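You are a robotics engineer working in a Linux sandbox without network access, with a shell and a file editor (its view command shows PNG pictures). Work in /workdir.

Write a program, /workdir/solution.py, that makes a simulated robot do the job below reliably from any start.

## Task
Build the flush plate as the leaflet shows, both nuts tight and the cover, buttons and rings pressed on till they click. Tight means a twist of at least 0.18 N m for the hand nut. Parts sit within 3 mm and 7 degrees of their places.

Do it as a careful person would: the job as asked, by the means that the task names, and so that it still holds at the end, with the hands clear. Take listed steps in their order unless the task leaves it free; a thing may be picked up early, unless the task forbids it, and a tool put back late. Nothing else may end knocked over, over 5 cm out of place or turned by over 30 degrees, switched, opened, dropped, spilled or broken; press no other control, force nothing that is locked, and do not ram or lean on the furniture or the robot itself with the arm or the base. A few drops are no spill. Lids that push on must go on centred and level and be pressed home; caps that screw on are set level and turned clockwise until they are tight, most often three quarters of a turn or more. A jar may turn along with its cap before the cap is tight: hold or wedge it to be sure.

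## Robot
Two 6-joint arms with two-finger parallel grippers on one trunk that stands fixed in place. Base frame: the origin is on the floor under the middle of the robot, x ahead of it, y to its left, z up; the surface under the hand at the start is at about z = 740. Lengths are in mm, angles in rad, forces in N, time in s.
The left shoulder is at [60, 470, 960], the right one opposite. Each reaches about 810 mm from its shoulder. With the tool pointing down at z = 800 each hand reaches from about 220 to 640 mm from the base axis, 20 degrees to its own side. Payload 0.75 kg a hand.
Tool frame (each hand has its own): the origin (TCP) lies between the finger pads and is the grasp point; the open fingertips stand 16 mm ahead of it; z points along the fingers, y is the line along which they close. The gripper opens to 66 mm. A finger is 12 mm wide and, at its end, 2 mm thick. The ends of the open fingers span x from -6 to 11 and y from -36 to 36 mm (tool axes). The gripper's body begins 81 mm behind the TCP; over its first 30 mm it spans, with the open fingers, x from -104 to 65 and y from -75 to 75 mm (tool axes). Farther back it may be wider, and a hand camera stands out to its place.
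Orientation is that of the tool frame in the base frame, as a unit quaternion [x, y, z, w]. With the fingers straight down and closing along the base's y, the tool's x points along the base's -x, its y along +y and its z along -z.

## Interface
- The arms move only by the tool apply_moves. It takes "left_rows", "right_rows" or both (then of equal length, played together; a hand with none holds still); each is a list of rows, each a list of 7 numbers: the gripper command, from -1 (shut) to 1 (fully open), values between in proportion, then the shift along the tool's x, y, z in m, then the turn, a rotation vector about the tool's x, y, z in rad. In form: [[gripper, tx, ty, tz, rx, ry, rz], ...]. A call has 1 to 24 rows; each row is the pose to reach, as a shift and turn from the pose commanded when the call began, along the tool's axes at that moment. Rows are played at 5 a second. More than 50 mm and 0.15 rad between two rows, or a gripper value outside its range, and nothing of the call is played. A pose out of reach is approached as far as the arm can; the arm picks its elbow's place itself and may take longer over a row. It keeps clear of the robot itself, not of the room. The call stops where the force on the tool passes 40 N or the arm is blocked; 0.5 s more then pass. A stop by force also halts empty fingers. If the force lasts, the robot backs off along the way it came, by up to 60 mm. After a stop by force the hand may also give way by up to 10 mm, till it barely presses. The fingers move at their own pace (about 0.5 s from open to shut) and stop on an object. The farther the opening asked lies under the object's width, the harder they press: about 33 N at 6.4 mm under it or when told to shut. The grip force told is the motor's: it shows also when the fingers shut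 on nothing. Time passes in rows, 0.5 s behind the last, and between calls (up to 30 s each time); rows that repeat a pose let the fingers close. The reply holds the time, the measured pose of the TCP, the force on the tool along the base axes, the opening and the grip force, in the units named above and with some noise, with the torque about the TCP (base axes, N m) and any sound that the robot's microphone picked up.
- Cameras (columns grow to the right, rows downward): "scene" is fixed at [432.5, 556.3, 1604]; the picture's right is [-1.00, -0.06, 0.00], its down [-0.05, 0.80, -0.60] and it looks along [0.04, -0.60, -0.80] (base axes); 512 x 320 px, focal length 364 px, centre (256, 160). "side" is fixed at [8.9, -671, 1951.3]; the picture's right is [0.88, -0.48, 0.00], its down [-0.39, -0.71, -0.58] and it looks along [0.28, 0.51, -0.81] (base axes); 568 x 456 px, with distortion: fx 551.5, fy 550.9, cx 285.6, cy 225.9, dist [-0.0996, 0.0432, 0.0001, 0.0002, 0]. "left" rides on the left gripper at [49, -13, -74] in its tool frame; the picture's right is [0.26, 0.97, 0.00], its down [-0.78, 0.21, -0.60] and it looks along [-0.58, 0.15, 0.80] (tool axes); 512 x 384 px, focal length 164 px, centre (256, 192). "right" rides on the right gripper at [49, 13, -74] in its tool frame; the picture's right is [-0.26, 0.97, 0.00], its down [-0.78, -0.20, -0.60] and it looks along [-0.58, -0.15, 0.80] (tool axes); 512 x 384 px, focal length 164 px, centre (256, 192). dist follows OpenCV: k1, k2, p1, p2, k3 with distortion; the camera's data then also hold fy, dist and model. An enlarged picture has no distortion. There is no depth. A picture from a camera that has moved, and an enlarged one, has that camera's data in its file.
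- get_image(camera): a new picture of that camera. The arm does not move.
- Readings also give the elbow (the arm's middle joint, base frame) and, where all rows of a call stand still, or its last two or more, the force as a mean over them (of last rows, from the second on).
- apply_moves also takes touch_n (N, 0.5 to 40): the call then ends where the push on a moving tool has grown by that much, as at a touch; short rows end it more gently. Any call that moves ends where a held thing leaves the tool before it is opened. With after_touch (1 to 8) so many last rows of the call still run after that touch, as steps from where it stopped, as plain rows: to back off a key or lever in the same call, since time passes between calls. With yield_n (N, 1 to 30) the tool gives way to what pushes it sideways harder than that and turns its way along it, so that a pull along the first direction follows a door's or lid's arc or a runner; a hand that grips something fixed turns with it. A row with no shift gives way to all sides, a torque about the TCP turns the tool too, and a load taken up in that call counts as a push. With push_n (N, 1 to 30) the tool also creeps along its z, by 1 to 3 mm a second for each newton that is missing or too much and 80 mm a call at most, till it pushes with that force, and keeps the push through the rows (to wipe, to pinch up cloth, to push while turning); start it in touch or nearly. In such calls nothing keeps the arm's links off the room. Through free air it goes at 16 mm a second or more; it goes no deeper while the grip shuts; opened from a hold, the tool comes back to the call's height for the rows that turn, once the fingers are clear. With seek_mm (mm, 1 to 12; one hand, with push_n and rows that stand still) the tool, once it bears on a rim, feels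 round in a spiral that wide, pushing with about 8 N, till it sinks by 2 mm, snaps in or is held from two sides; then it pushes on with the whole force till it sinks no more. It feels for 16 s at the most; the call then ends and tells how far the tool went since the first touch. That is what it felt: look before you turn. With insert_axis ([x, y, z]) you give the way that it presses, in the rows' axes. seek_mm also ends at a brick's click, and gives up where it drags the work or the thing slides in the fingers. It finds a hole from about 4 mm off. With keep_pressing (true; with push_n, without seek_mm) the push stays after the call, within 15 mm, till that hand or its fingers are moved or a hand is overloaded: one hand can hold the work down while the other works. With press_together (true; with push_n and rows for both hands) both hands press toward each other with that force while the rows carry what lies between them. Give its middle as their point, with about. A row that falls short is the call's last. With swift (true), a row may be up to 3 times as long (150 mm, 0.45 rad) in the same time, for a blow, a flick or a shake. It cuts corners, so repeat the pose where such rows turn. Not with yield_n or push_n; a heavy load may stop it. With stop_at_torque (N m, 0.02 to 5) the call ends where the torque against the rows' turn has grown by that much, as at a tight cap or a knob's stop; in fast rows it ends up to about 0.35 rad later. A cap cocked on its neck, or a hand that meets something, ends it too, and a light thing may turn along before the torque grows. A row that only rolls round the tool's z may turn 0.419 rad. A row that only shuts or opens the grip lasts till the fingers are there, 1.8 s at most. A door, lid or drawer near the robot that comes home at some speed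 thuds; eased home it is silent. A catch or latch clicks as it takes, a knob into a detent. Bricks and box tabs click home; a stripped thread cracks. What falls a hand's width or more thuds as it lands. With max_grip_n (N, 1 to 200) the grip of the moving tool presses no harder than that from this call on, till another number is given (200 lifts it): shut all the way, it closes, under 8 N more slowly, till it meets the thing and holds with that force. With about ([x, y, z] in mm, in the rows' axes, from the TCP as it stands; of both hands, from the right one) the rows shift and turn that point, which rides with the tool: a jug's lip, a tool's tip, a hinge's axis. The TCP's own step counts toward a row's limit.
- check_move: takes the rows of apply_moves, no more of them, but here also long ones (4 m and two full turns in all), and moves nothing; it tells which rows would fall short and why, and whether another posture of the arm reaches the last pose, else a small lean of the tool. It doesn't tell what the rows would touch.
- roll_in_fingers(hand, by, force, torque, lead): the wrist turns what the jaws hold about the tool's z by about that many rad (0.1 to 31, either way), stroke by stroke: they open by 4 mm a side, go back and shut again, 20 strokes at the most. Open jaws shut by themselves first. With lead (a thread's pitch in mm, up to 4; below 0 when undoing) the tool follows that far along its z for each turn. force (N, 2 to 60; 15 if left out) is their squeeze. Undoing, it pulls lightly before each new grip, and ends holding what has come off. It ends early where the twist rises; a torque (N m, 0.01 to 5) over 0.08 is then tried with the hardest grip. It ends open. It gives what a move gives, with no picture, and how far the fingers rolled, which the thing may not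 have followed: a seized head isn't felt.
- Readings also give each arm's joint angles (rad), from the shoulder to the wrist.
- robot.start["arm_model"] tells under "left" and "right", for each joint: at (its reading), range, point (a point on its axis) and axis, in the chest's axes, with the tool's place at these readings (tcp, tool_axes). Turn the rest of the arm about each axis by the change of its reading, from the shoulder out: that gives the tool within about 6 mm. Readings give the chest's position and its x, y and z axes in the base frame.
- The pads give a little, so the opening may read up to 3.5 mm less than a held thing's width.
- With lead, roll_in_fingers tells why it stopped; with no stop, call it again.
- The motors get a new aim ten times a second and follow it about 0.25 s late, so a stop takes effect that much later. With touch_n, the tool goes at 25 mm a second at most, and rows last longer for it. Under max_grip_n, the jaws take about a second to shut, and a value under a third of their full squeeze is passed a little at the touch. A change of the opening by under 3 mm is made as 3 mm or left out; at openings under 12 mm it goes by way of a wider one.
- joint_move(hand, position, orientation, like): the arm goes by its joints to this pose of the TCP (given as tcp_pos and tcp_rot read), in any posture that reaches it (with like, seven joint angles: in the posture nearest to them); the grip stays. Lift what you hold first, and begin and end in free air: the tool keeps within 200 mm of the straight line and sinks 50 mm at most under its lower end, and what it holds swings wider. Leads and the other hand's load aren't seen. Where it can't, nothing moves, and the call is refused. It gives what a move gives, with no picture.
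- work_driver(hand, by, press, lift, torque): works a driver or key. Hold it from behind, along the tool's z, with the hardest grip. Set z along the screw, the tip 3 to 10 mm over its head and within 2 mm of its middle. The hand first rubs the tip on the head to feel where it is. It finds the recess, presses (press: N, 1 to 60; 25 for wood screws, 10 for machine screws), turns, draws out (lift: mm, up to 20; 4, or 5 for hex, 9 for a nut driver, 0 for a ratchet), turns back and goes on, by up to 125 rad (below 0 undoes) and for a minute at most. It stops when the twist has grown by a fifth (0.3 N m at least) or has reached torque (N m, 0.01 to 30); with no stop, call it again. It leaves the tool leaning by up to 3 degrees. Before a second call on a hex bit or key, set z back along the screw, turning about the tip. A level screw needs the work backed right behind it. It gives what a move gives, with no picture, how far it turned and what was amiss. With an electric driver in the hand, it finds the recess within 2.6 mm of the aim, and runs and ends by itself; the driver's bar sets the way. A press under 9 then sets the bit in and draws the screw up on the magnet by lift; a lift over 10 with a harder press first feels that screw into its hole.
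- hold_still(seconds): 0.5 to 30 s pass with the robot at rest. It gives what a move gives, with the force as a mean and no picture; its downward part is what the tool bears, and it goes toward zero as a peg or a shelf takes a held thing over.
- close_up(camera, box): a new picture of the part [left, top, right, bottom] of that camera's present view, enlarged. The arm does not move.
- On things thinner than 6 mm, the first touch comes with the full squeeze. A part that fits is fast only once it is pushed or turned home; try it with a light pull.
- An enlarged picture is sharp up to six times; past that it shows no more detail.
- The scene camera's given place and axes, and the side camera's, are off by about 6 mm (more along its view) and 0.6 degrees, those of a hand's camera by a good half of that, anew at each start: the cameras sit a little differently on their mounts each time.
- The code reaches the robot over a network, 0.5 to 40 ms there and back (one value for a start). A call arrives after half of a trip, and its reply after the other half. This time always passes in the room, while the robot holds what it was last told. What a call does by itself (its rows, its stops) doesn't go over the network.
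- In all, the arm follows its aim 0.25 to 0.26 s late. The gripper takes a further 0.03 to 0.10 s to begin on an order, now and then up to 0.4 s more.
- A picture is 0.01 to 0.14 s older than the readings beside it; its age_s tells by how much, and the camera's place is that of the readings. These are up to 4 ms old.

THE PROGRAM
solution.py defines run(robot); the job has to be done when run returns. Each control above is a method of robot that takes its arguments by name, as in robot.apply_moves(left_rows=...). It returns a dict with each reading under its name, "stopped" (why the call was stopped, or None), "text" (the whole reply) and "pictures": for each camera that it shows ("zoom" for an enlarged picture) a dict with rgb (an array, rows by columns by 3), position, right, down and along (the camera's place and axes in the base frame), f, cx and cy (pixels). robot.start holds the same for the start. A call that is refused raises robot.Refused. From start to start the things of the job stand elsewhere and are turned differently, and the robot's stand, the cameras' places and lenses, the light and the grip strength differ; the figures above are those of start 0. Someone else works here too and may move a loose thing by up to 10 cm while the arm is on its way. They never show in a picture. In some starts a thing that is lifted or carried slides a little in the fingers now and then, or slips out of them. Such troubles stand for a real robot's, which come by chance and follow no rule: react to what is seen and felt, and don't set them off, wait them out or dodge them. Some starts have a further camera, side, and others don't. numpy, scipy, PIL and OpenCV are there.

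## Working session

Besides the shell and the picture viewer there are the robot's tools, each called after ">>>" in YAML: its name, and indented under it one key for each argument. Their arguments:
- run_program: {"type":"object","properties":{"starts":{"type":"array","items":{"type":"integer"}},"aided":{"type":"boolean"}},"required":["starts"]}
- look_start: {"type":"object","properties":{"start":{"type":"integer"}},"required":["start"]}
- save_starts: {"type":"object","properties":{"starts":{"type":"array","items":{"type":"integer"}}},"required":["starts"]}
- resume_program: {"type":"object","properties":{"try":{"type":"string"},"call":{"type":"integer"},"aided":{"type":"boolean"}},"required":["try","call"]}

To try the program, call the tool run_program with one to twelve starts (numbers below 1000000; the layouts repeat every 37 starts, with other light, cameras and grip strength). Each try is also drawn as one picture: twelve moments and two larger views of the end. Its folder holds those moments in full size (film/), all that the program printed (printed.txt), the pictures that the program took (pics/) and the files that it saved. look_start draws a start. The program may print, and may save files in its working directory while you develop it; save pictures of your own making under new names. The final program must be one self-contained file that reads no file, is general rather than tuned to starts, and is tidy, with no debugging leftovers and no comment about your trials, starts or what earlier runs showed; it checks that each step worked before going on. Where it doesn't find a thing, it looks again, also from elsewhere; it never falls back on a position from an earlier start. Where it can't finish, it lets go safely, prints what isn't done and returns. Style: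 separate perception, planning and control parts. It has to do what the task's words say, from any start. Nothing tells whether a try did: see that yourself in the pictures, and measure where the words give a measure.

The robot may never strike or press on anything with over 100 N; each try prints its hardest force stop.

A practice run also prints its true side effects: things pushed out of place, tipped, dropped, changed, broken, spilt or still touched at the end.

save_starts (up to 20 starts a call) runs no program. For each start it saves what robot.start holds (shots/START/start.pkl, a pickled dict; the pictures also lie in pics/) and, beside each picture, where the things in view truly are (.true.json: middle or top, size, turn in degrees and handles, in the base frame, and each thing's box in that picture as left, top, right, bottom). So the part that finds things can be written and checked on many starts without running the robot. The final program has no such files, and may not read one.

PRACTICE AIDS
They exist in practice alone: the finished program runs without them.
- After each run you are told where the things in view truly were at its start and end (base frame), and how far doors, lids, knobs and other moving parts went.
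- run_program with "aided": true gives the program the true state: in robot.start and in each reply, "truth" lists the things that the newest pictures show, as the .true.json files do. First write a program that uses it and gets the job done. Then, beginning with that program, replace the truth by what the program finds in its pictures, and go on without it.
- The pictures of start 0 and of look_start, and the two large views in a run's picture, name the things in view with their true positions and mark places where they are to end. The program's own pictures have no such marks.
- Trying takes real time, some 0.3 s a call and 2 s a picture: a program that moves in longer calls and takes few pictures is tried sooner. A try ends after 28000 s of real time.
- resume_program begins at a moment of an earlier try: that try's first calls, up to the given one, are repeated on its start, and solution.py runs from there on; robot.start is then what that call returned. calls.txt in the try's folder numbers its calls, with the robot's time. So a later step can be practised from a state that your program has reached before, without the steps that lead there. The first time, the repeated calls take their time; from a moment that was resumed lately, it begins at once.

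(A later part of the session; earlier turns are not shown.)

```bash
cd /workdir; cat src/a_math.py src/b_model.py
```

```text
"""Builds the flush plate with two arms, guided by the hand cameras.

The file has five parts: geometry, models of the things and of the robot, perception, planning
and control. Lengths are in mm, angles in rad. Poses are 4 x 4 matrices. The "work frame" has its
origin under the middle of the back plate, on top of the board, with x toward the wall and z up.
"""
import cv2
import numpy as np
from scipy.ndimage import gaussian_filter1d, maximum_filter
from scipy.spatial import ConvexHull
from scipy.spatial.transform import Rotation

# ======================================================================================
# Geometry
# ======================================================================================

X, Y, Z = np.eye(3)
norm = np.linalg.norm


def unit(v):
    v = np.asarray(v, float)
    return v / np.maximum(norm(v, axis=-1, keepdims=True), 1e-12)


def wrap(angle):
    return (angle + np.pi) % (2 * np.pi) - np.pi


def turn(vector):
    """Rotation matrix of a rotation vector."""
    return cv2.Rodrigues(np.asarray(vector, float))[0]


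def turn_of(rotation):
    return Rotation.from_matrix(rotation).as_rotvec()


def turn_between(a, b):
    """The shortest rotation vector that takes direction a to direction b."""
    axis = np.cross(a, b)
    if norm(axis) < 1e-9:
        axis = np.cross(a, X if abs(a[0]) < 0.9 else Y) * 1e-9
    return unit(axis) * np.arctan2(norm(axis), np.dot(a, b))


def frame(position=(0, 0, 0), rotation=np.eye(3)):
    pose = np.eye(4)
    pose[:3, :3], pose[:3, 3] = rotation, position
    return pose


def level(x, y, z=0.0, yaw=0.0):
    return frame((x, y, z), turn(Z * yaw))


def yaw_of(pose):
    return np.arctan2(pose[1, 0] - pose[0, 1], pose[0, 0] + pose[1, 1])


def tilt_of(pose):
    return np.arccos(np.clip(pose[2, 2], -1, 1))


def inv(pose):
    return frame(-pose[:3, :3].T @ pose[:3, 3], pose[:3, :3].T)


def put(pose, points):
    return np.asarray(points, float) @ pose[:3, :3].T + pose[:3, 3]


def shifted(pose, shift):
    return frame(pose[:3, 3] + shift, pose[:3, :3])


def raised(pose, height):
    return shifted(pose, Z * height)


def nudged(pose, step, centre=None):
    """The pose shifted by step[:3] and turned by step[3:] about a centre (else its origin)."""
    centre = pose[:3, 3] if centre is None else centre
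    rotation = turn(step[3:])
    return frame(rotation @ (pose[:3, 3] - centre) + centre + step[:3], rotation @ pose[:3, :3])


def step_between(a, b):
    """The step for which nudged(a, step) is b."""
    return np.r_[b[:3, 3] - a[:3, 3], turn_of(b[:3, :3] @ a[:3, :3].T)]


def skew(v):
    return np.array([[0, -v[2], v[1]], [v[2], 0, -v[0]], [-v[1], v[0], 0]])


def spread(shift, angle):
    """Covariance of a step with these standard deviations."""
    return np.diag(np.r_[np.ones(3) * shift, np.ones(3) * angle] ** 2)


# ======================================================================================
# Models of the things and of the robot
# ======================================================================================

class Shape:
    """A rigid shape: samples along its edges, for matching pictures, and the solids it fills.

    A sample holds its place, its tangent, the normals of the two faces that meet there, its
    spacing, how well it shows when both faces are seen, and its number along the edge."""

    def __init__(self):
        self.edges, self.walls, self.solids = np.zeros((0, 15)), [], []

    @staticmethod
    def _samples(points, tangent, face_a, face_b, spacing, crease):
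        one = np.ones((len(points), 1))
        return np.hstack([points, tangent * one, face_a * one, face_b * one, spacing * one, crease * one,
                          np.arange(len(points))[:, None]])

    def line(self, p, q, face_a, face_b, crease=1.0):
        p, q = np.array(p, float), np.array(q, float)
        count = 8 * int(np.ceil(norm(q - p) / 12))
        points = p + (q - p) * ((np.arange(count) + 0.5) / count)[:, None]
        self.edges = np.vstack([self.edges, self._samples(points, unit(q - p), unit(face_a), unit(face_b),
                                                          norm(q - p) / count, crease)])
        return self

    def prism(self, corners, bottom, top, which='tsb', crease=1.0):
        """Top, side and bottom edges of an upright prism whose corners run anticlockwise."""
        corners = np.c_[corners, np.zeros(len(corners))]
        for p, q, r in zip(corners, np.roll(corners, -1, 0), np.roll(corners, -2, 0)):
            face = np.cross(q - p, Z)
            if 't' in which:
                self.line(p + Z * top, q + Z * top, face, Z, crease)
            if 'b' in which:
                self.line(p + Z * bottom, q + Z * bottom, face, -Z, crease)
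            if 's' in which:
                self.line(q + Z * bottom, q + Z * top, face, np.cross(r - q, Z), crease)
        return self

    def box(self, low, high, which='', holes=()):
        """A solid box with upright holes (x, y, radius), and those of its edges that are named."""
        (x0, y0, z0), (x1, y1, z1) = low, high = np.sort([low, high], axis=0)
        self.solids.append((np.vstack([np.eye(3), -np.eye(3)]), np.r_[high, -low], None, holes))
        return self.prism([(x0, y0), (x1, y0), (x1, y1), (x0, y1)], z0, z1, which)

    def hull(self, points):
        planes = np.unique(np.round(ConvexHull(points).equations, 6), axis=0)
        self.solids.append((planes[:, :3], -planes[:, 3], None, ()))
        return self

    def tube(self, bore, radius, bottom, top, at=(0, 0)):
        self.solids.append((np.array([Z, -Z]), np.array([top, -bottom]), (*at, radius), [(*at, bore)] * bool(bore)))
        return self

    def lathe(self, profile, at=(0, 0), crease=0.5):
        """Edges of a turned profile of (radius, z) points that has the material on its left."""
        profile = np.array(profile, float)
        way = unit(np.diff(profile, axis=0))
        for (radius, z), before, after in zip(profile[1:], way, way[1:]):
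            count = int(max(32, 2 ** np.ceil(np.log2(8 * radius))))
            angle = np.arange(count) * 2 * np.pi / count
            out = np.c_[np.cos(angle), np.sin(angle), 0 * angle]
            faces = [out * w[1] - Z * w[0] for w in (before, after)]
            self.edges = np.vstack([self.edges, self._samples(out * radius + (*at, z), np.cross(Z, out), *faces,
                                                              2 * np.pi * radius / count, crease)])
        self.walls += [(np.array([*at, 0.0]), p[0], p[1], q[1]) for p, q, w in zip(profile, profile[1:], way)
                       if w[1] > 0.98 and q[1] - p[1] > 2]
        return self

    def samples(self, eye):
        """The edge samples, with the outlines that round walls have as seen from a point."""
        rows = [self.edges]
        for axis, radius, bottom, top in self.walls:
            toward = (eye - axis) * (1, 1, 0)
            if norm(toward) < 1.2 * radius:
                continue
            cosine, toward = radius / norm(toward), unit(toward)
            for side in (-1, 1):
                out = toward * cosine + np.cross(Z, toward) * side * np.sqrt(1 - cosine ** 2)
                heights = bottom + (top - bottom) * (np.arange(16)[:, None] + 0.5) / 16
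                rows.append(self._samples(axis + out * radius + Z * heights, Z, out + 0.2 * toward,
                                          out - 0.2 * toward, (top - bottom) / 16, 1))
        return np.vstack(rows)

    def first_hit(self, origin, rays, graze=0.0):
        """How far unit rays run till they enter a solid and stay in it for more than a graze."""
        def through_circle(x, y, radius):
            offset, flat = origin[:2] - (x, y), rays[:, :2]
            a, b = (flat ** 2).sum(1) + 1e-12, flat @ offset
            square = b * b - a * (offset @ offset - radius ** 2)
            half = np.sqrt(np.maximum(square, 0))
            return np.where(square > 0, (-b - half) / a, np.inf), np.where(square > 0, (half - b) / a, -np.inf)

        nearest = np.full(len(rays), np.inf)
        for normals, levels, circle, holes in self.solids:
            slope = normals @ rays.T
            slope[np.abs(slope) < 1e-9] = 1e-9
            cross = (levels - normals @ origin)[:, None] / slope
            enter, leave = np.where(slope < 0, cross, -np.inf).max(0), np.where(slope > 0, cross, np.inf).min(0)
            if circle:
                a, b = through_circle(*circle)
                enter, leave = np.maximum(enter, a), np.minimum(leave, b)
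            for hole in holes:
                a, b = through_circle(*hole)
                enter = np.where((a <= enter + graze) & (b > enter), b, enter)
            nearest = np.where((leave > enter + graze) & (enter > 0), np.minimum(nearest, enter), nearest)
        return nearest

    def distance(self, points):
        """A lower bound on the distance of points from the solids; negative inside."""
        nearest = np.full(len(points), np.inf)
        for normals, levels, circle, holes in self.solids:
            away = (normals @ points.T - levels[:, None]).max(0)
            if circle:
                away = np.maximum(away, np.hypot(*(points[:, :2] - circle[:2]).T) - circle[2])
            for x, y, radius in holes:
                away = np.maximum(away, radius - np.hypot(*(points[:, :2] - (x, y)).T))
            nearest = np.minimum(nearest, away)
        return nearest


class Body:
    def __init__(self, shape, pose=None):
        self.shape, self.pose = shape, np.eye(4) if pose is None else pose


# The back plate and what goes on it. Heights count from the board.
PLATE_TOP, POST_TOP, SOCKET_TOP, STUD_TOP = 7.0, 41.0, 17.0, 33.0
PITCH = 42.0  # studs (along x), sockets and cover holes (along y) lie this far from the middle
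COUNTER = -9.0
BOARD = np.array([[-160.0, -340.0], [220.0, 320.0]])


def plate_shape():
    shape = Shape().box((-61, -94, 0), (61, 94, PLATE_TOP), 't')
    for a in (-1, 1):
        for b in (-1, 1):
            shape.box((a * 51, b * 84, PLATE_TOP), (a * 61, b * 94, POST_TOP), 'ts')
        shape.lathe([(15, PLATE_TOP), (10, PLATE_TOP), (10, SOCKET_TOP - 0.7), (9.3, SOCKET_TOP), (7, SOCKET_TOP),
                     (6.3, SOCKET_TOP - 0.7), (6.3, PLATE_TOP)], (0, a * PITCH))
        shape.tube(6.3, 10, PLATE_TOP, SOCKET_TOP, (0, a * PITCH))
        shape.lathe([(3, PLATE_TOP), (3, STUD_TOP), (0, STUD_TOP)], (a * PITCH, 0))
        shape.tube(0, 3, PLATE_TOP, STUD_TOP, (a * PITCH, 0))
    return shape


def board_shape():
    """The board with the leaflet that leans on it."""
    shape = Shape().box((*BOARD[0], COUNTER), (*BOARD[1], 0), 't')
    low, high = [[np.array([103.3 + 0.26 * z, y, z]) for y in (-280, 140)] for z in (2, 296)]
    face = (-1, 0, 0.26)
    shape.line(*low, face, -Z).line(low[0], high[0], face, -Y).line(low[1], high[1], face, Y)
    return shape.hull(low + high + [(215, y, 0) for y in (-280, 140)])


def fixtures_shape():
    """The wooden holders on the board."""
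    shape = Shape()
    for a in (-1, 1):
        for b in (-1, 1):
            shape.box((a * 33, b * 72, 0), (a * 71, b * 103, 8))
        shape.box((117, 240 + a * 17, 0), (153, 240 + a * 27, 10))
    for x, y, radius in ((-35, 155, 12), (-35, 217, 12), (-35, 277, 6), (-97, 277, 6), (-97, 217, 3), (-97, 155, 3),
                         (-100, -151, 5.5), (-100, -224, 5.5)):
        shape.tube(0, radius, 0, 10, (x, y))
    return shape


def room_shape():
    """The counter, the wall and the row of toiletries beside the board."""
    shape = Shape().box((-175, -1200, -100), (230, 1200, COUNTER)).box((220, -1200, -100), (400, 1200, 900))
    return shape.box((-116, -420, COUNTER), (30, -372, 14)).box((55, -420, COUNTER), (112, -372, 65))


def brace_shape():
    half = [(54, -13), (54, 13), (16, 13), (16, 64), (-16, 64), (-16, 13)]
    shape = Shape().prism(half + [(-x, -y) for x, y in half], 0, 10, crease=0.5)
    wide, narrow = [(0, a * PITCH, 10.5) for a in (-1, 1)], [(a * PITCH, 0, 3.5) for a in (-1, 1)]
    for x, y, radius in wide + narrow:
        shape.lathe([(radius + 2, 10), (radius, 10), (radius, 0), (radius + 2, 0)], (x, y), 0.7)
    return shape.box((-16, -64, 0), (16, 64, 10), holes=wide).box((-54, -13, 0), (54, 13, 10), holes=narrow)


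COVER_HOLES = [(0, PITCH, 27.0), (0, -PITCH, 21.0)]


def cover_shape():
    shape = Shape().prism([(-65, -98), (65, -98), (65, 98), (-65, 98)], 0, 37)
    for x, y, radius in COVER_HOLES:
        shape.lathe([(radius + 5, 37), (radius, 37), (radius, 33), (radius + 5, 33)], (x, y), 1)
    for a in (-1, 1):
        shape.box((a * 62, -98, 0), (a * 65, 98, 37)).box((-65, a * 95, 0), (65, a * 98, 37))
    return shape.box((-65, -98, 33), (65, 98, 37), holes=COVER_HOLES)


def rod_shape():
    return Shape().lathe([(0, 0), (5, 0), (6, 1), (6, 33), (5, 34), (0, 34)]).tube(0, 6, 0, 34)


def spring_shape():
    return Shape().lathe([(7.4, 7), (7.4, 0), (9, 0), (9, 14), (7.4, 14), (7.4, 7)], crease=0).tube(7.4, 9, 0, 14)


def nut_shape():
    shape = Shape().lathe([(0, 0), (8, 0), (8, 6), (12.3, 6), (13.3, 7), (13.3, 16), (12.3, 17), (4.2, 17),
                           (3.3, 16), (3.3, 0)])
    return shape.tube(3.3, 13.3, 6, 17).tube(3.3, 8, 0, 6)


def button_shape(radius):
    shape = Shape().lathe([(0, 0), (10, 0), (10, 10), (radius - 1, 10), (radius, 11), (radius, 23),
                           (radius - 1, 24), (0, 24)])
    return shape.tube(0, radius, 10, 24).tube(0, 10, 0, 10)


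def ring_shape(radius):
    bore, spigot = radius - 5, radius - 2.4
    shape = Shape().lathe([(bore, 5), (bore, 0), (spigot, 0), (spigot, 5), (radius, 5), (radius, 10),
                           (radius - 1, 11), (bore + 1, 11), (bore, 10), (bore, 5)])
    return shape.tube(bore, radius, 5, 11).tube(bore, spigot, 0, 5)


def finger_corners(gap, side):
    """Corners of a finger's cross-sections, from its tip to its root, in the tool frame."""
    sections = [(16, -2.4, 7.6, -0.1, 1.7), (-24, -16.6, 15.5, 3.95, 20), (-48, -25, 27, 5, 36), (-85, -30, 27, 5, 36)]
    return np.array([[(x, side * (gap / 2 + y), z) for x, y in ((x1, y0), (x1, y1), (x0, y1), (x0, y0))]
                     for z, x0, x1, y0, y1 in sections])


def fingers_shape(gap):
    shape = Shape()
    for side in (-1, 1):
        corners = finger_corners(gap, side)
        tip, base = corners[:2]
        faces = np.cross(np.roll(tip, -1, 0) - tip, base - tip)
        faces *= np.sign(((tip - corners[:2].mean((0, 1))) * faces).sum(1))[:, None]
        for k in range(4):
            shape.line(tip[k], tip[(k + 1) % 4], faces[k], Z, 0.5).line(tip[k], base[k], faces[k - 1], faces[k], 0.5)
        shape.hull(corners[:2].reshape(-1, 3)).hull(corners[1:].reshape(-1, 3))
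    return shape


def box_points(low, high, spacing):
    grid = np.meshgrid(*[np.linspace(a, b, int((b - a) / spacing) + 2) for a, b in zip(low, high)])
    points = np.stack(grid, -1).reshape(-1, 3)
    return points[(np.isclose(points, low) | np.isclose(points, high)).any(1)]


HAND_POINTS = np.vstack([box_points((-32, -77, -100), (32, 77, -66), 12), box_points((30, -30, -105), (66, 30, -70), 12),
                         box_points((-116, -24, -140), (-40, 24, -92), 16), box_points((-40, -36, -235), (36, 36, -100), 24)])


def tool_points(gap):
    """Points on the hand and on its fingers, in the tool frame."""
    points = [HAND_POINTS]
    for side in (-1, 1):
        corners = finger_corners(gap, side)
        for lower, upper, rings in zip(corners, corners[1:3], (10, 4)):
            for along in np.arange(rings) / rings:
                ring = lower + (upper - lower) * along
                points += [ring + (np.roll(ring, 1, 0) - ring) * k / 3 for k in range(3)]
    return np.vstack(points)


class Kind:
    """What is known of a kind of part.

    `pinches` are the places where it can be taken: x, y, the heading along the pads, the width
    between them and a cost. The fingertips reach down to the height `tips` on it. `spins` are the
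    turns about its axis that leave it alike."""

    def __init__(self, shape, radius, height, tips, pinches=None, spins=None):
        self.shape, self.radius, self.height, self.tips = shape, radius, height, tips
        self.round = pinches is None
        self.pinches = pinches or [(0, 0, 0, 2 * radius, 0)]
        self.spins = spins or np.arange(24) * np.pi / 12


def both_ways(pinches):
    return [(x, y, heading + back, width, cost) for x, y, heading, width, cost in pinches for back in (0, np.pi)]


BRACE = Kind(brace_shape(), 66, 10, 1.5, spins=[0, np.pi], pinches=both_ways(
    [(-x, 0, 0, 26, x / 60) for x in (27, 36, 46)] + [(0, y, np.pi / 2, 32, y / 60) for y in (26, 42, 56)]))
COVER = Kind(cover_shape(), 118, 37, 25, spins=[0], pinches=both_ways(
    [(0, -3, 0, 37, 0), (0, -80.5, 0, 36, 1.5), (0, 83.5, 0, 30, 1.5),
     (-43, -PITCH, np.pi / 2, 45, 2), (-46, PITCH, np.pi / 2, 39, 2)]))
NUT = Kind(nut_shape(), 13.3, 17, 4)
ROD = Kind(rod_shape(), 6, 34, 17)
SPRING = Kind(spring_shape(), 9, 14, 2.5)
LARGE_BUTTON, SMALL_BUTTON = [Kind(button_shape(radius), radius, 24, 13) for radius in (23, 17)]
LARGE_RING, SMALL_RING = [Kind(ring_shape(radius), radius, 11, 2) for radius in (29, 23)]


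class Part(Body):
    """A loose part: where it is believed to be, and where it belongs."""

    def __init__(self, name, kind, seat, entry):
        super().__init__(kind.shape)
        self.name, self.kind, self.seat = name, kind, seat
        self.entry = raised(seat, entry - seat[2, 3])  # where it first meets what takes it
        self.pose = None

    def corners(self, pose=None):
        reach = self.kind.radius * (1 if self.kind.round else 0.8)
        return put(self.pose if pose is None else pose,
                   [(x, y, z) for x in (-reach, reach) for y in (-reach, reach) for z in (0, self.kind.height)])


def parts_list():
    """The parts in the leaflet's order."""
    return [Part('cross brace', BRACE, level(0, 0, PLATE_TOP), STUD_TOP),
            Part('far hand nut', NUT, level(PITCH, 0, 17), STUD_TOP),
            Part('near hand nut', NUT, level(-PITCH, 0, 17), STUD_TOP),
            Part('red push rod', ROD, level(0, PITCH, PLATE_TOP), SOCKET_TOP),
            Part('blue push rod', ROD, level(0, -PITCH, PLATE_TOP), SOCKET_TOP),
            Part('spring on the red rod', SPRING, level(0, PITCH, SOCKET_TOP), 41),
            Part('spring on the blue rod', SPRING, level(0, -PITCH, SOCKET_TOP), 41),
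            Part('cover plate', COVER, level(0, 0, 8), POST_TOP),
            Part('large flush button', LARGE_BUTTON, level(0, PITCH, 31), 41),
            Part('small flush button', SMALL_BUTTON, level(0, -PITCH, 31), 41),
            Part('large trim ring', LARGE_RING, level(0, PITCH, 40), 55),
            Part('small trim ring', SMALL_RING, level(0, -PITCH, 40), 55)]
```

```bash
cd /workdir; cat src/c_kin.py src/d_see.py
```

```text
class Linkage:
    """Closed-form kinematics of one arm, in the base frame.

    The joints are: waist, shoulder, elbow, forearm roll, wrist pitch and hand roll. All are zero
    with the arm stretched out level along x; the pitches count downward."""

    TOOL = np.array([[0.0, 0, 1], [0, 1, 0], [-1, 0, 0]])

    def __init__(self, model, chest):
        self.used = [k for k, (low, high) in enumerate(model['range']) if high > low]
        points, tcp = np.array(model['point']) + chest, np.array(model['tcp']) + chest
        self.shoulder = points[1]
        self.upper = norm(points[3] - points[1])
        self.fore = norm(points[5] - points[3])
        self.hand = norm(tcp - points[5])
        q = self.inverse(frame(tcp, np.transpose(model['tool_axes'])))
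        self.sign = np.sign((self.chain(q)[2] * np.array(model['axis'])[self.used]).sum(1))
        self.zero = q - self.sign * np.array(model['at'])[self.used]
        self.low, self.high = np.sort(self.sign * np.array(model['range'])[self.used].T + self.zero, axis=0)

    def chain(self, q):
        """The tool's pose, and a point on and the direction of each joint's axis."""
        rotation, point, points, axes = np.eye(3), self.shoulder, [], []
        for angle, axis, length in zip(q, (Z, Y, Y, X, Y, X), (0, self.upper, self.fore, 0, self.hand, 0)):
            points.append(point)
            axes.append(rotation @ axis)
            rotation = rotation @ turn(axis * angle)
            point = point + rotation[:, 0] * length
        return frame(point, rotation @ self.TOOL), np.array(points), np.array(axes)

    def forward(self, q):
        return self.chain(q)[0]

    def jacobian(self, q, point=None):
        """Step of the tool, about a point that rides with it, per turn of each joint."""
        pose, points, axes = self.chain(q)
        point = pose[:3, 3] if point is None else point
        return np.vstack([np.cross(axes, point - points).T, axes.T])

    def stretch(self, pose):
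        """Distance from the shoulder to the wrist."""
        return norm(pose[..., :3, 3] - pose[..., :3, 2] * self.hand - self.shoulder, axis=-1)

    def inverse(self, pose):
        x, y, z = pose[:3, 3] - pose[:3, 2] * self.hand - self.shoulder
        cosine = (x * x + y * y + z * z - self.upper ** 2 - self.fore ** 2) / (2 * self.upper * self.fore)
        waist, elbow = np.arctan2(y, x), np.arccos(np.clip(cosine, -1, 0.999))
        shoulder = -np.arctan2(z, np.hypot(x, y)) - np.arctan2(self.fore * np.sin(elbow),
                                                               self.upper + self.fore * np.cos(elbow))
        r = (turn(Z * waist) @ turn(Y * (shoulder + elbow))).T @ pose[:3, :3] @ self.TOOL.T
        return np.array([waist, shoulder, elbow, np.arctan2(r[1, 0], -r[2, 0]),
                         np.arccos(np.clip(r[0, 0], -1, 1)), np.arctan2(r[0, 1], r[0, 2])])

    def fuse(self, pose, angles):
        """Joint angles that agree best with a reading of the tool's pose and of the joints."""
        q = self.sign * np.array(angles)[self.used] + self.zero
        weight = np.r_[[1 / 0.06] * 3, [1 / 0.0006] * 3]
        rows = np.vstack([self.jacobian(q) * weight[:, None], np.eye(6) / 0.0008])
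        misfit = np.r_[step_between(self.forward(q), pose) * weight, np.zeros(6)]
        return q + np.linalg.lstsq(rows, misfit, rcond=None)[0]


def pointing(heading, tilt):
    """Tool orientation: the fingers close level and lean toward the heading by the tilt."""
    return turn(Z * heading) @ turn(-Y * tilt) @ np.diag([-1.0, 1, -1])


# ======================================================================================
# Perception
# ======================================================================================

class Picture:
    """A picture with its pinhole camera. `told` is the camera's pose as the robot gives it."""

    def __init__(self, data):
        left, _, right = np.linalg.svd(np.transpose([data['right'], data['down'], data['along']]))
        self.told = frame(data['position'], left @ right)
        self.pose = self.told
        self.rgb = data['rgb'].astype(np.float32)
        self.focal, self.centre = data['f'], np.array([data['cx'], data['cy']]) - 0.5
        self.size = np.array(self.rgb.shape[1::-1])
        self._edge_maps = {}

    def project(self, points):
        """Pixels and depths of points."""
        local = put(inv(self.pose), points)
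        return local[..., :2] / np.maximum(local[..., 2:], 1e-3) * self.focal + self.centre, local[..., 2]

    def inside(self, pixels, margin=3):
        return ((pixels > margin) & (pixels < self.size - 1 - margin)).all(-1)

    def flow(self, points, centre):
        """How the pixels of points move per step of those points about a centre."""
        axes, local = self.pose[:3, :3].T, put(inv(self.pose), points)
        shift = (axes[:2] - (local[:, :2] / local[:, 2:])[:, :, None] * axes[2]) * (self.focal / local[:, 2, None, None])
        return np.concatenate([shift, np.cross((points - centre)[:, None], shift)], 2)

    def edge_map(self, blur):
        """Edge strength, levelled out, as a vector of twice the edge normal's angle."""
        if blur not in self._edge_maps:
            scale = max(0.8, blur / 3)
            smooth = cv2.GaussianBlur(np.log(self.rgb + 24), (0, 0), scale)
            across, down = cv2.Sobel(smooth, cv2.CV_32F, 1, 0) / 8, cv2.Sobel(smooth, cv2.CV_32F, 0, 1) / 8
            xx, yy, xy = [(a * b) @ np.ones(3, np.float32) for a, b in ((across, across), (down, down), (across, down))]
            levelled = np.dstack([xx - yy, 2 * xy]) / (xx + yy + (0.06 / scale) ** 2)[..., None]
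            self._edge_maps[blur] = cv2.GaussianBlur(levelled, (0, 0), blur * 0.7)
        return self._edge_maps[blur]

    def find_edges(self, pixels, normals, reach):
        """Offset along its normal of the best edge near each pixel, and trust in it (0 to 1)."""
        half = int(np.ceil(2 * (reach + 3)))
        offsets = np.arange(-half, half + 1) * 0.5
        line, along = pixels[:, None] + offsets[:, None] * normals[:, None], normals[:, None, ::-1] * (-1, 1)
        profile = np.mean([lookup(self.rgb, line + k * along, cv2.BORDER_REPLICATE) for k in range(-2, 3)], axis=0)
        slope = 2 * norm(gaussian_filter1d(profile, 1.4, axis=1, order=1), axis=2) / (profile.mean((1, 2))[:, None] + 30)
        before, here, after = slope[:, :-2], slope[:, 1:-1], slope[:, 2:]
        offsets = offsets[1:-1]
        merit = np.sqrt(here) * np.exp(-0.7 * (offsets / reach) ** 2) * ((here >= before) & (here > after)
                                                                         & (np.abs(offsets) <= reach))
        best = np.arange(len(pixels)), merit.argmax(1)
        before, here, after, found = before[best], here[best], after[best], merit[best] > 0
        fine = 0.25 * (before - after) / np.minimum(before - 2 * here + after, -1e-9)
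        return (offsets[best[1]] + fine) * found, found * here ** 2 / (here ** 2 + 0.04 ** 2)


def lookup(image, pixels, border=cv2.BORDER_CONSTANT):
    """Interpolated values of an image at a two-dimensional array of pixels."""
    return cv2.remap(image, np.asarray(pixels, np.float32), None, cv2.INTER_LINEAR, borderMode=border)


def in_sight(eye, points, bodies, own=None):
    """Which points no body hides. The points may lie on the surface of the body `own`."""
    rays, free = unit(points - eye), np.ones(len(points), bool)
    for body in bodies:
        back = inv(body.pose)
        hit = body.shape.first_hit(put(back, eye), rays @ back[:3, :3].T, 1.2 if body is own else 0)
        free &= hit > norm(points - eye, axis=1) - 1.5
    return free


class Outline:
    """The samples of some bodies' edges that a picture should show, about `spacing` pixels apart."""

    def __init__(self, picture, bodies, screens=(), spacing=4.0):
        eye, parts = picture.pose[:3, 3], []
        for body in bodies:
            local_eye = put(inv(body.pose), eye)
            samples = body.shape.samples(local_eye)
            a, b = [((local_eye - samples[:, :3]) * samples[:, k:k + 3]).sum(1) > 0 for k in (6, 9)]
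            weights = np.where(a & b, samples[:, 13], a | b)
            points = put(body.pose, samples[:, :3])
            pixels, depth = picture.project(points)
            tangent = (picture.project(points + 0.01 * samples[:, 3:6] @ body.pose[:3, :3].T)[0] - pixels) * 100
            length = norm(tangent, axis=1) + 1e-9
            every = 2 ** np.clip(np.round(np.log2(spacing / (length * samples[:, 12]))), 0, 8)
            keep = np.flatnonzero((weights > 0) & (depth > 15) & picture.inside(pixels)
                                  & (samples[:, 14] % every == every // 2) & (length * depth > 0.25 * picture.focal))
            if len(keep):
                keep = keep[in_sight(eye, points[keep], [*bodies, *screens], body)]
            parts.append((points[keep], pixels[keep], unit(tangent[keep, ::-1] * (1, -1)), weights[keep],
                          picture.focal / depth[keep]))
        self.picture = picture
        self.points, self.pixels, self.normals, self.weights, self.scale = map(np.concatenate, zip(*parts))

    def agreement(self, pixels, blur):
        """For each set of pixels (sets x samples x 2), the sum of the edges that fit the samples."""
        x, y = self.normals.T
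        wanted = (np.c_[x * x - y * y, 2 * x * y] * self.weights[:, None]).astype(np.float32).ravel()
        return np.concatenate([lookup(self.picture.edge_map(blur), some).reshape(len(some), -1) @ wanted
                               for some in np.array_split(pixels, len(pixels) // 2000 + 1)])


class Match:
    """Lays the edges of bodies on those in pictures, by one step of them all about a centre.

    `cov` is the covariance of that step beforehand. `riders` move along and `screens` stay; both
    only hide edges. Afterwards `step` is the best step, `information` its inverse covariance as
    the pictures alone give it, `share` the part of the visible edges that was found and `count`
    the number of samples."""

    def __init__(self, pictures, bodies, cov, centre, screens=(), riders=()):
        self.pictures, self.bodies, self.riders, self.screens = pictures, bodies, riders, list(screens)
        self.centre, self.cov = np.array(centre, float), cov + np.eye(6) * 1e-12
        self.step, self.information, self.share, self.count = np.zeros(6), np.zeros((6, 6)), 0.0, 0
        for shrink in (1.0, 0.35):
            self._search(np.linalg.cholesky(self.cov) * shrink)
        for width in (10, 6, 4, 4):
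            self._refine(width)

    def moved(self, pose):
        return nudged(pose, self.step, self.centre)

    def _outlines(self, spacing):
        bodies, riders = [[Body(b.shape, self.moved(b.pose)) for b in group] for group in (self.bodies, self.riders)]
        outlines = [Outline(picture, bodies, riders + self.screens, spacing) for picture in self.pictures]
        return [(o, o.picture.flow(o.points, self.centre + self.step[:3])) for o in outlines if len(o.points) > 5]

    def _search(self, root):
        """Random search that narrows down while the edge maps sharpen."""
        views = [(o, (flow @ root).astype(np.float32)) for o, flow in self._outlines(7)]
        sways = [np.sqrt((flow ** 2).sum((1, 2)).mean()) for _, flow in views]
        if not views or max(sways) < 2:
            return
        rng, mean, width, best = np.random.default_rng(0), np.zeros(6), np.eye(6), np.zeros((1, 6))
        for sharpening in (3, 4.5, 6, 9, 13):
            tries = np.vstack([best, mean + rng.standard_normal((1000, 6)) @ width.T]).astype(np.float32)
            score = 0
            for (outline, flow), sway in zip(views, sways):
                blur = 1.5 * 2 ** (np.clip(np.round(2 * np.log2(sway / sharpening / 1.5)), 0, 5) / 2)
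                pixels = (tries @ flow.reshape(-1, 6).T).reshape(len(tries), -1, 2) + outline.pixels.astype(np.float32)
                score = score + outline.agreement(pixels, blur)
            best = tries[np.argsort(0.004 * abs(score.max()) * (tries ** 2).sum(1) - score)[:30]]
            mean, width = best[:10].mean(0), np.linalg.cholesky(np.cov(best.T) * 1.2 + 1e-4 * np.eye(6))
        self.step = self.step + root @ best[0]

    def _refine(self, width):
        """Robust least squares on the nearest edges, within `width` times their usual misfit."""
        rows = []
        for outline, flow in self._outlines(4):
            usual = np.hypot(0.35, 0.1 * np.median(outline.scale))
            offsets, trust = outline.picture.find_edges(outline.pixels, outline.normals, width * usual)
            rows.append((np.einsum('ni,nij->nj', outline.normals, flow) / usual, offsets / usual, trust, outline.weights))
        if not rows:
            return
        slopes, offsets, trust, weights = map(np.concatenate, zip(*rows))
        prior, change = np.linalg.inv(self.cov), np.zeros(6)
        for _ in range(6):
            misfit = offsets - slopes @ change
            # Neighbouring samples err alike, so each counts for a fifth.
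            pull = slopes.T * (0.2 * weights * trust / (1 + (3.5 * misfit / width) ** 2) ** 2)
            change = np.linalg.solve(pull @ slopes + prior, pull @ offsets - prior @ self.step)
        self.step, self.information, self.count = self.step + change, pull @ slopes, len(misfit)
        self.share = ((np.abs(misfit) < 1.7) * trust * weights).sum() / weights.sum()

    @property
    def cov_after(self):
        return np.linalg.inv(self.information + np.linalg.inv(self.cov))


def board_places(pictures, bodies, height):
    """Likely poses of the work frame in the base frame, the best first, from far pictures."""
    xs, ys, yaws = np.arange(300, 700, 8.0), np.arange(-260, 260, 8.0), np.radians(np.arange(-12, 13, 3))
    places = np.stack(np.meshgrid(xs, ys, [height], indexing='ij'), -1).reshape(-1, 1, 3)
    middle, score = places.mean((0, 1)), np.zeros((len(yaws), len(places)))
    for picture, blur in pictures:
        for k, yaw in enumerate(yaws):
            picture.pose = picture.told
            outline = Outline(picture, [Body(b.shape, level(*middle, yaw) @ b.pose) for b in bodies], spacing=8)
            if len(outline.points):
                score[k] += outline.agreement(picture.project(outline.points - middle + places)[0], blur)
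    score = score.reshape(len(yaws), len(xs), len(ys))
    peaks = np.argwhere(score == maximum_filter(score, (5, 7, 7)))
    peaks = peaks[np.argsort(-score[tuple(peaks.T)])]
    return [(level(xs[i], ys[j], height, yaws[k]), score[k, i, j]) for k, i, j in peaks[:5]]


class Calibration:
    """Where one hand truly is in the work frame, learnt from where its camera is found to be.

    The unknowns are the work frame's place and turn (4), an offset of each joint (6) and the
    error of the camera's mount (6). What they leave over varies smoothly with the posture."""

    LEFT_OVER, JITTER, REACH = spread(0.8, 0.005), spread(0.15, 0.0007), 0.4

    def __init__(self, link, place, mount, mount_cov):
        self.link, self.mount = link, mount
        self.guess = np.r_[place[:3, 3], yaw_of(place), np.zeros(12)]
        self.prior = np.diag(np.r_[14, 14, 2, 0.03, [0.03] * 6, np.zeros(6)] ** 2)
        self.prior[10:, 10:] = mount_cov
        self.values, self.sights = self.guess, []
        self.postures, self.slopes = np.zeros((0, 6)), np.zeros((0, 16))
        self.pulls, self.inverse = np.zeros((0, 6)), np.zeros((0, 0))

    @property
    def base(self):
        """The base frame in the work frame."""
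        return inv(level(*self.values[:4]))

    @property
    def camera_in_tool(self):
        return nudged(self.mount, self.values[10:])

    def _nominal(self, q):
        """The camera's pose by the unknowns alone, and its slopes in them."""
        base, q = self.base, q + self.values[4:10]
        tool = self.link.forward(q)
        camera = tool @ self.camera_in_tool
        axes, tool_axes = np.kron(np.eye(2), base[:3, :3]), np.kron(np.eye(2), tool[:3, :3])
        place = -np.c_[np.eye(6)[:, :3], np.r_[np.cross(Z, camera[:3, 3] - self.values[:3]), Z]]
        return base @ camera, axes @ np.hstack([place, self.link.jacobian(q, camera[:3, 3]), tool_axes])

    def _likeness(self, q):
        return np.exp(-0.5 * ((self.postures - q) ** 2).sum(1) / self.REACH ** 2)

    def camera(self, q):
        nominal = self.base @ self.link.forward(q + self.values[4:10]) @ self.camera_in_tool
        return nudged(nominal, self.LEFT_OVER @ (self._likeness(q) @ self.pulls))

    def camera_cov(self, q):
        slopes = self._nominal(q)[1]
        shared = slopes @ self.prior @ self.slopes.T + np.kron(self._likeness(q), self.LEFT_OVER)
        return slopes @ self.prior @ slopes.T + self.LEFT_OVER + self.JITTER - shared @ self.inverse @ shared.T

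    def tool(self, q):
        return self.camera(q) @ inv(self.camera_in_tool)

    def true_joints(self, tool):
        return self.link.inverse(inv(self.base) @ tool)

    def joints(self, tool, rounds=2):
        """The joint readings at which the tool has this pose."""
        q = self.true_joints(tool) - self.values[4:10]
        for _ in range(rounds):
            q = self.true_joints(tool @ inv(self.tool(q)) @ self.base @ self.link.forward(q + self.values[4:10]))
            q = q - self.values[4:10]
        return q

    def learn(self, q, camera, information):
        """Takes in that the camera was found at this pose while the joints read q."""
        self.sights.append((q, camera, np.linalg.inv(information + np.linalg.inv(spread(50, 0.3))) + self.JITTER))
        if len(self.sights) > 36:
            postures = np.array([sight[0] for sight in self.sights])
            del self.sights[np.argmin([norm(postures[k + 1:] - postures[k], axis=1).min() for k in range(32)])]
        self.postures = np.array([sight[0] for sight in self.sights])
        noise = np.kron([self._likeness(posture) for posture in self.postures], self.LEFT_OVER)
        for k, sight in enumerate(self.sights):
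            noise[6 * k:6 * k + 6, 6 * k:6 * k + 6] += sight[2]
        for _ in range(3 if len(self.sights) < 8 else 1):
            poses, slopes = zip(*[self._nominal(posture) for posture in self.postures])
            self.slopes = np.vstack(slopes)
            misfit = np.concatenate([step_between(pose, sight[1]) for pose, sight in zip(poses, self.sights)])
            self.inverse = np.linalg.inv(self.slopes @ self.prior @ self.slopes.T + noise)
            pulls = self.inverse @ (misfit + self.slopes @ (self.values - self.guess))
            self.values, self.pulls = self.guess + self.prior @ self.slopes.T @ pulls, pulls.reshape(-1, 6)
```

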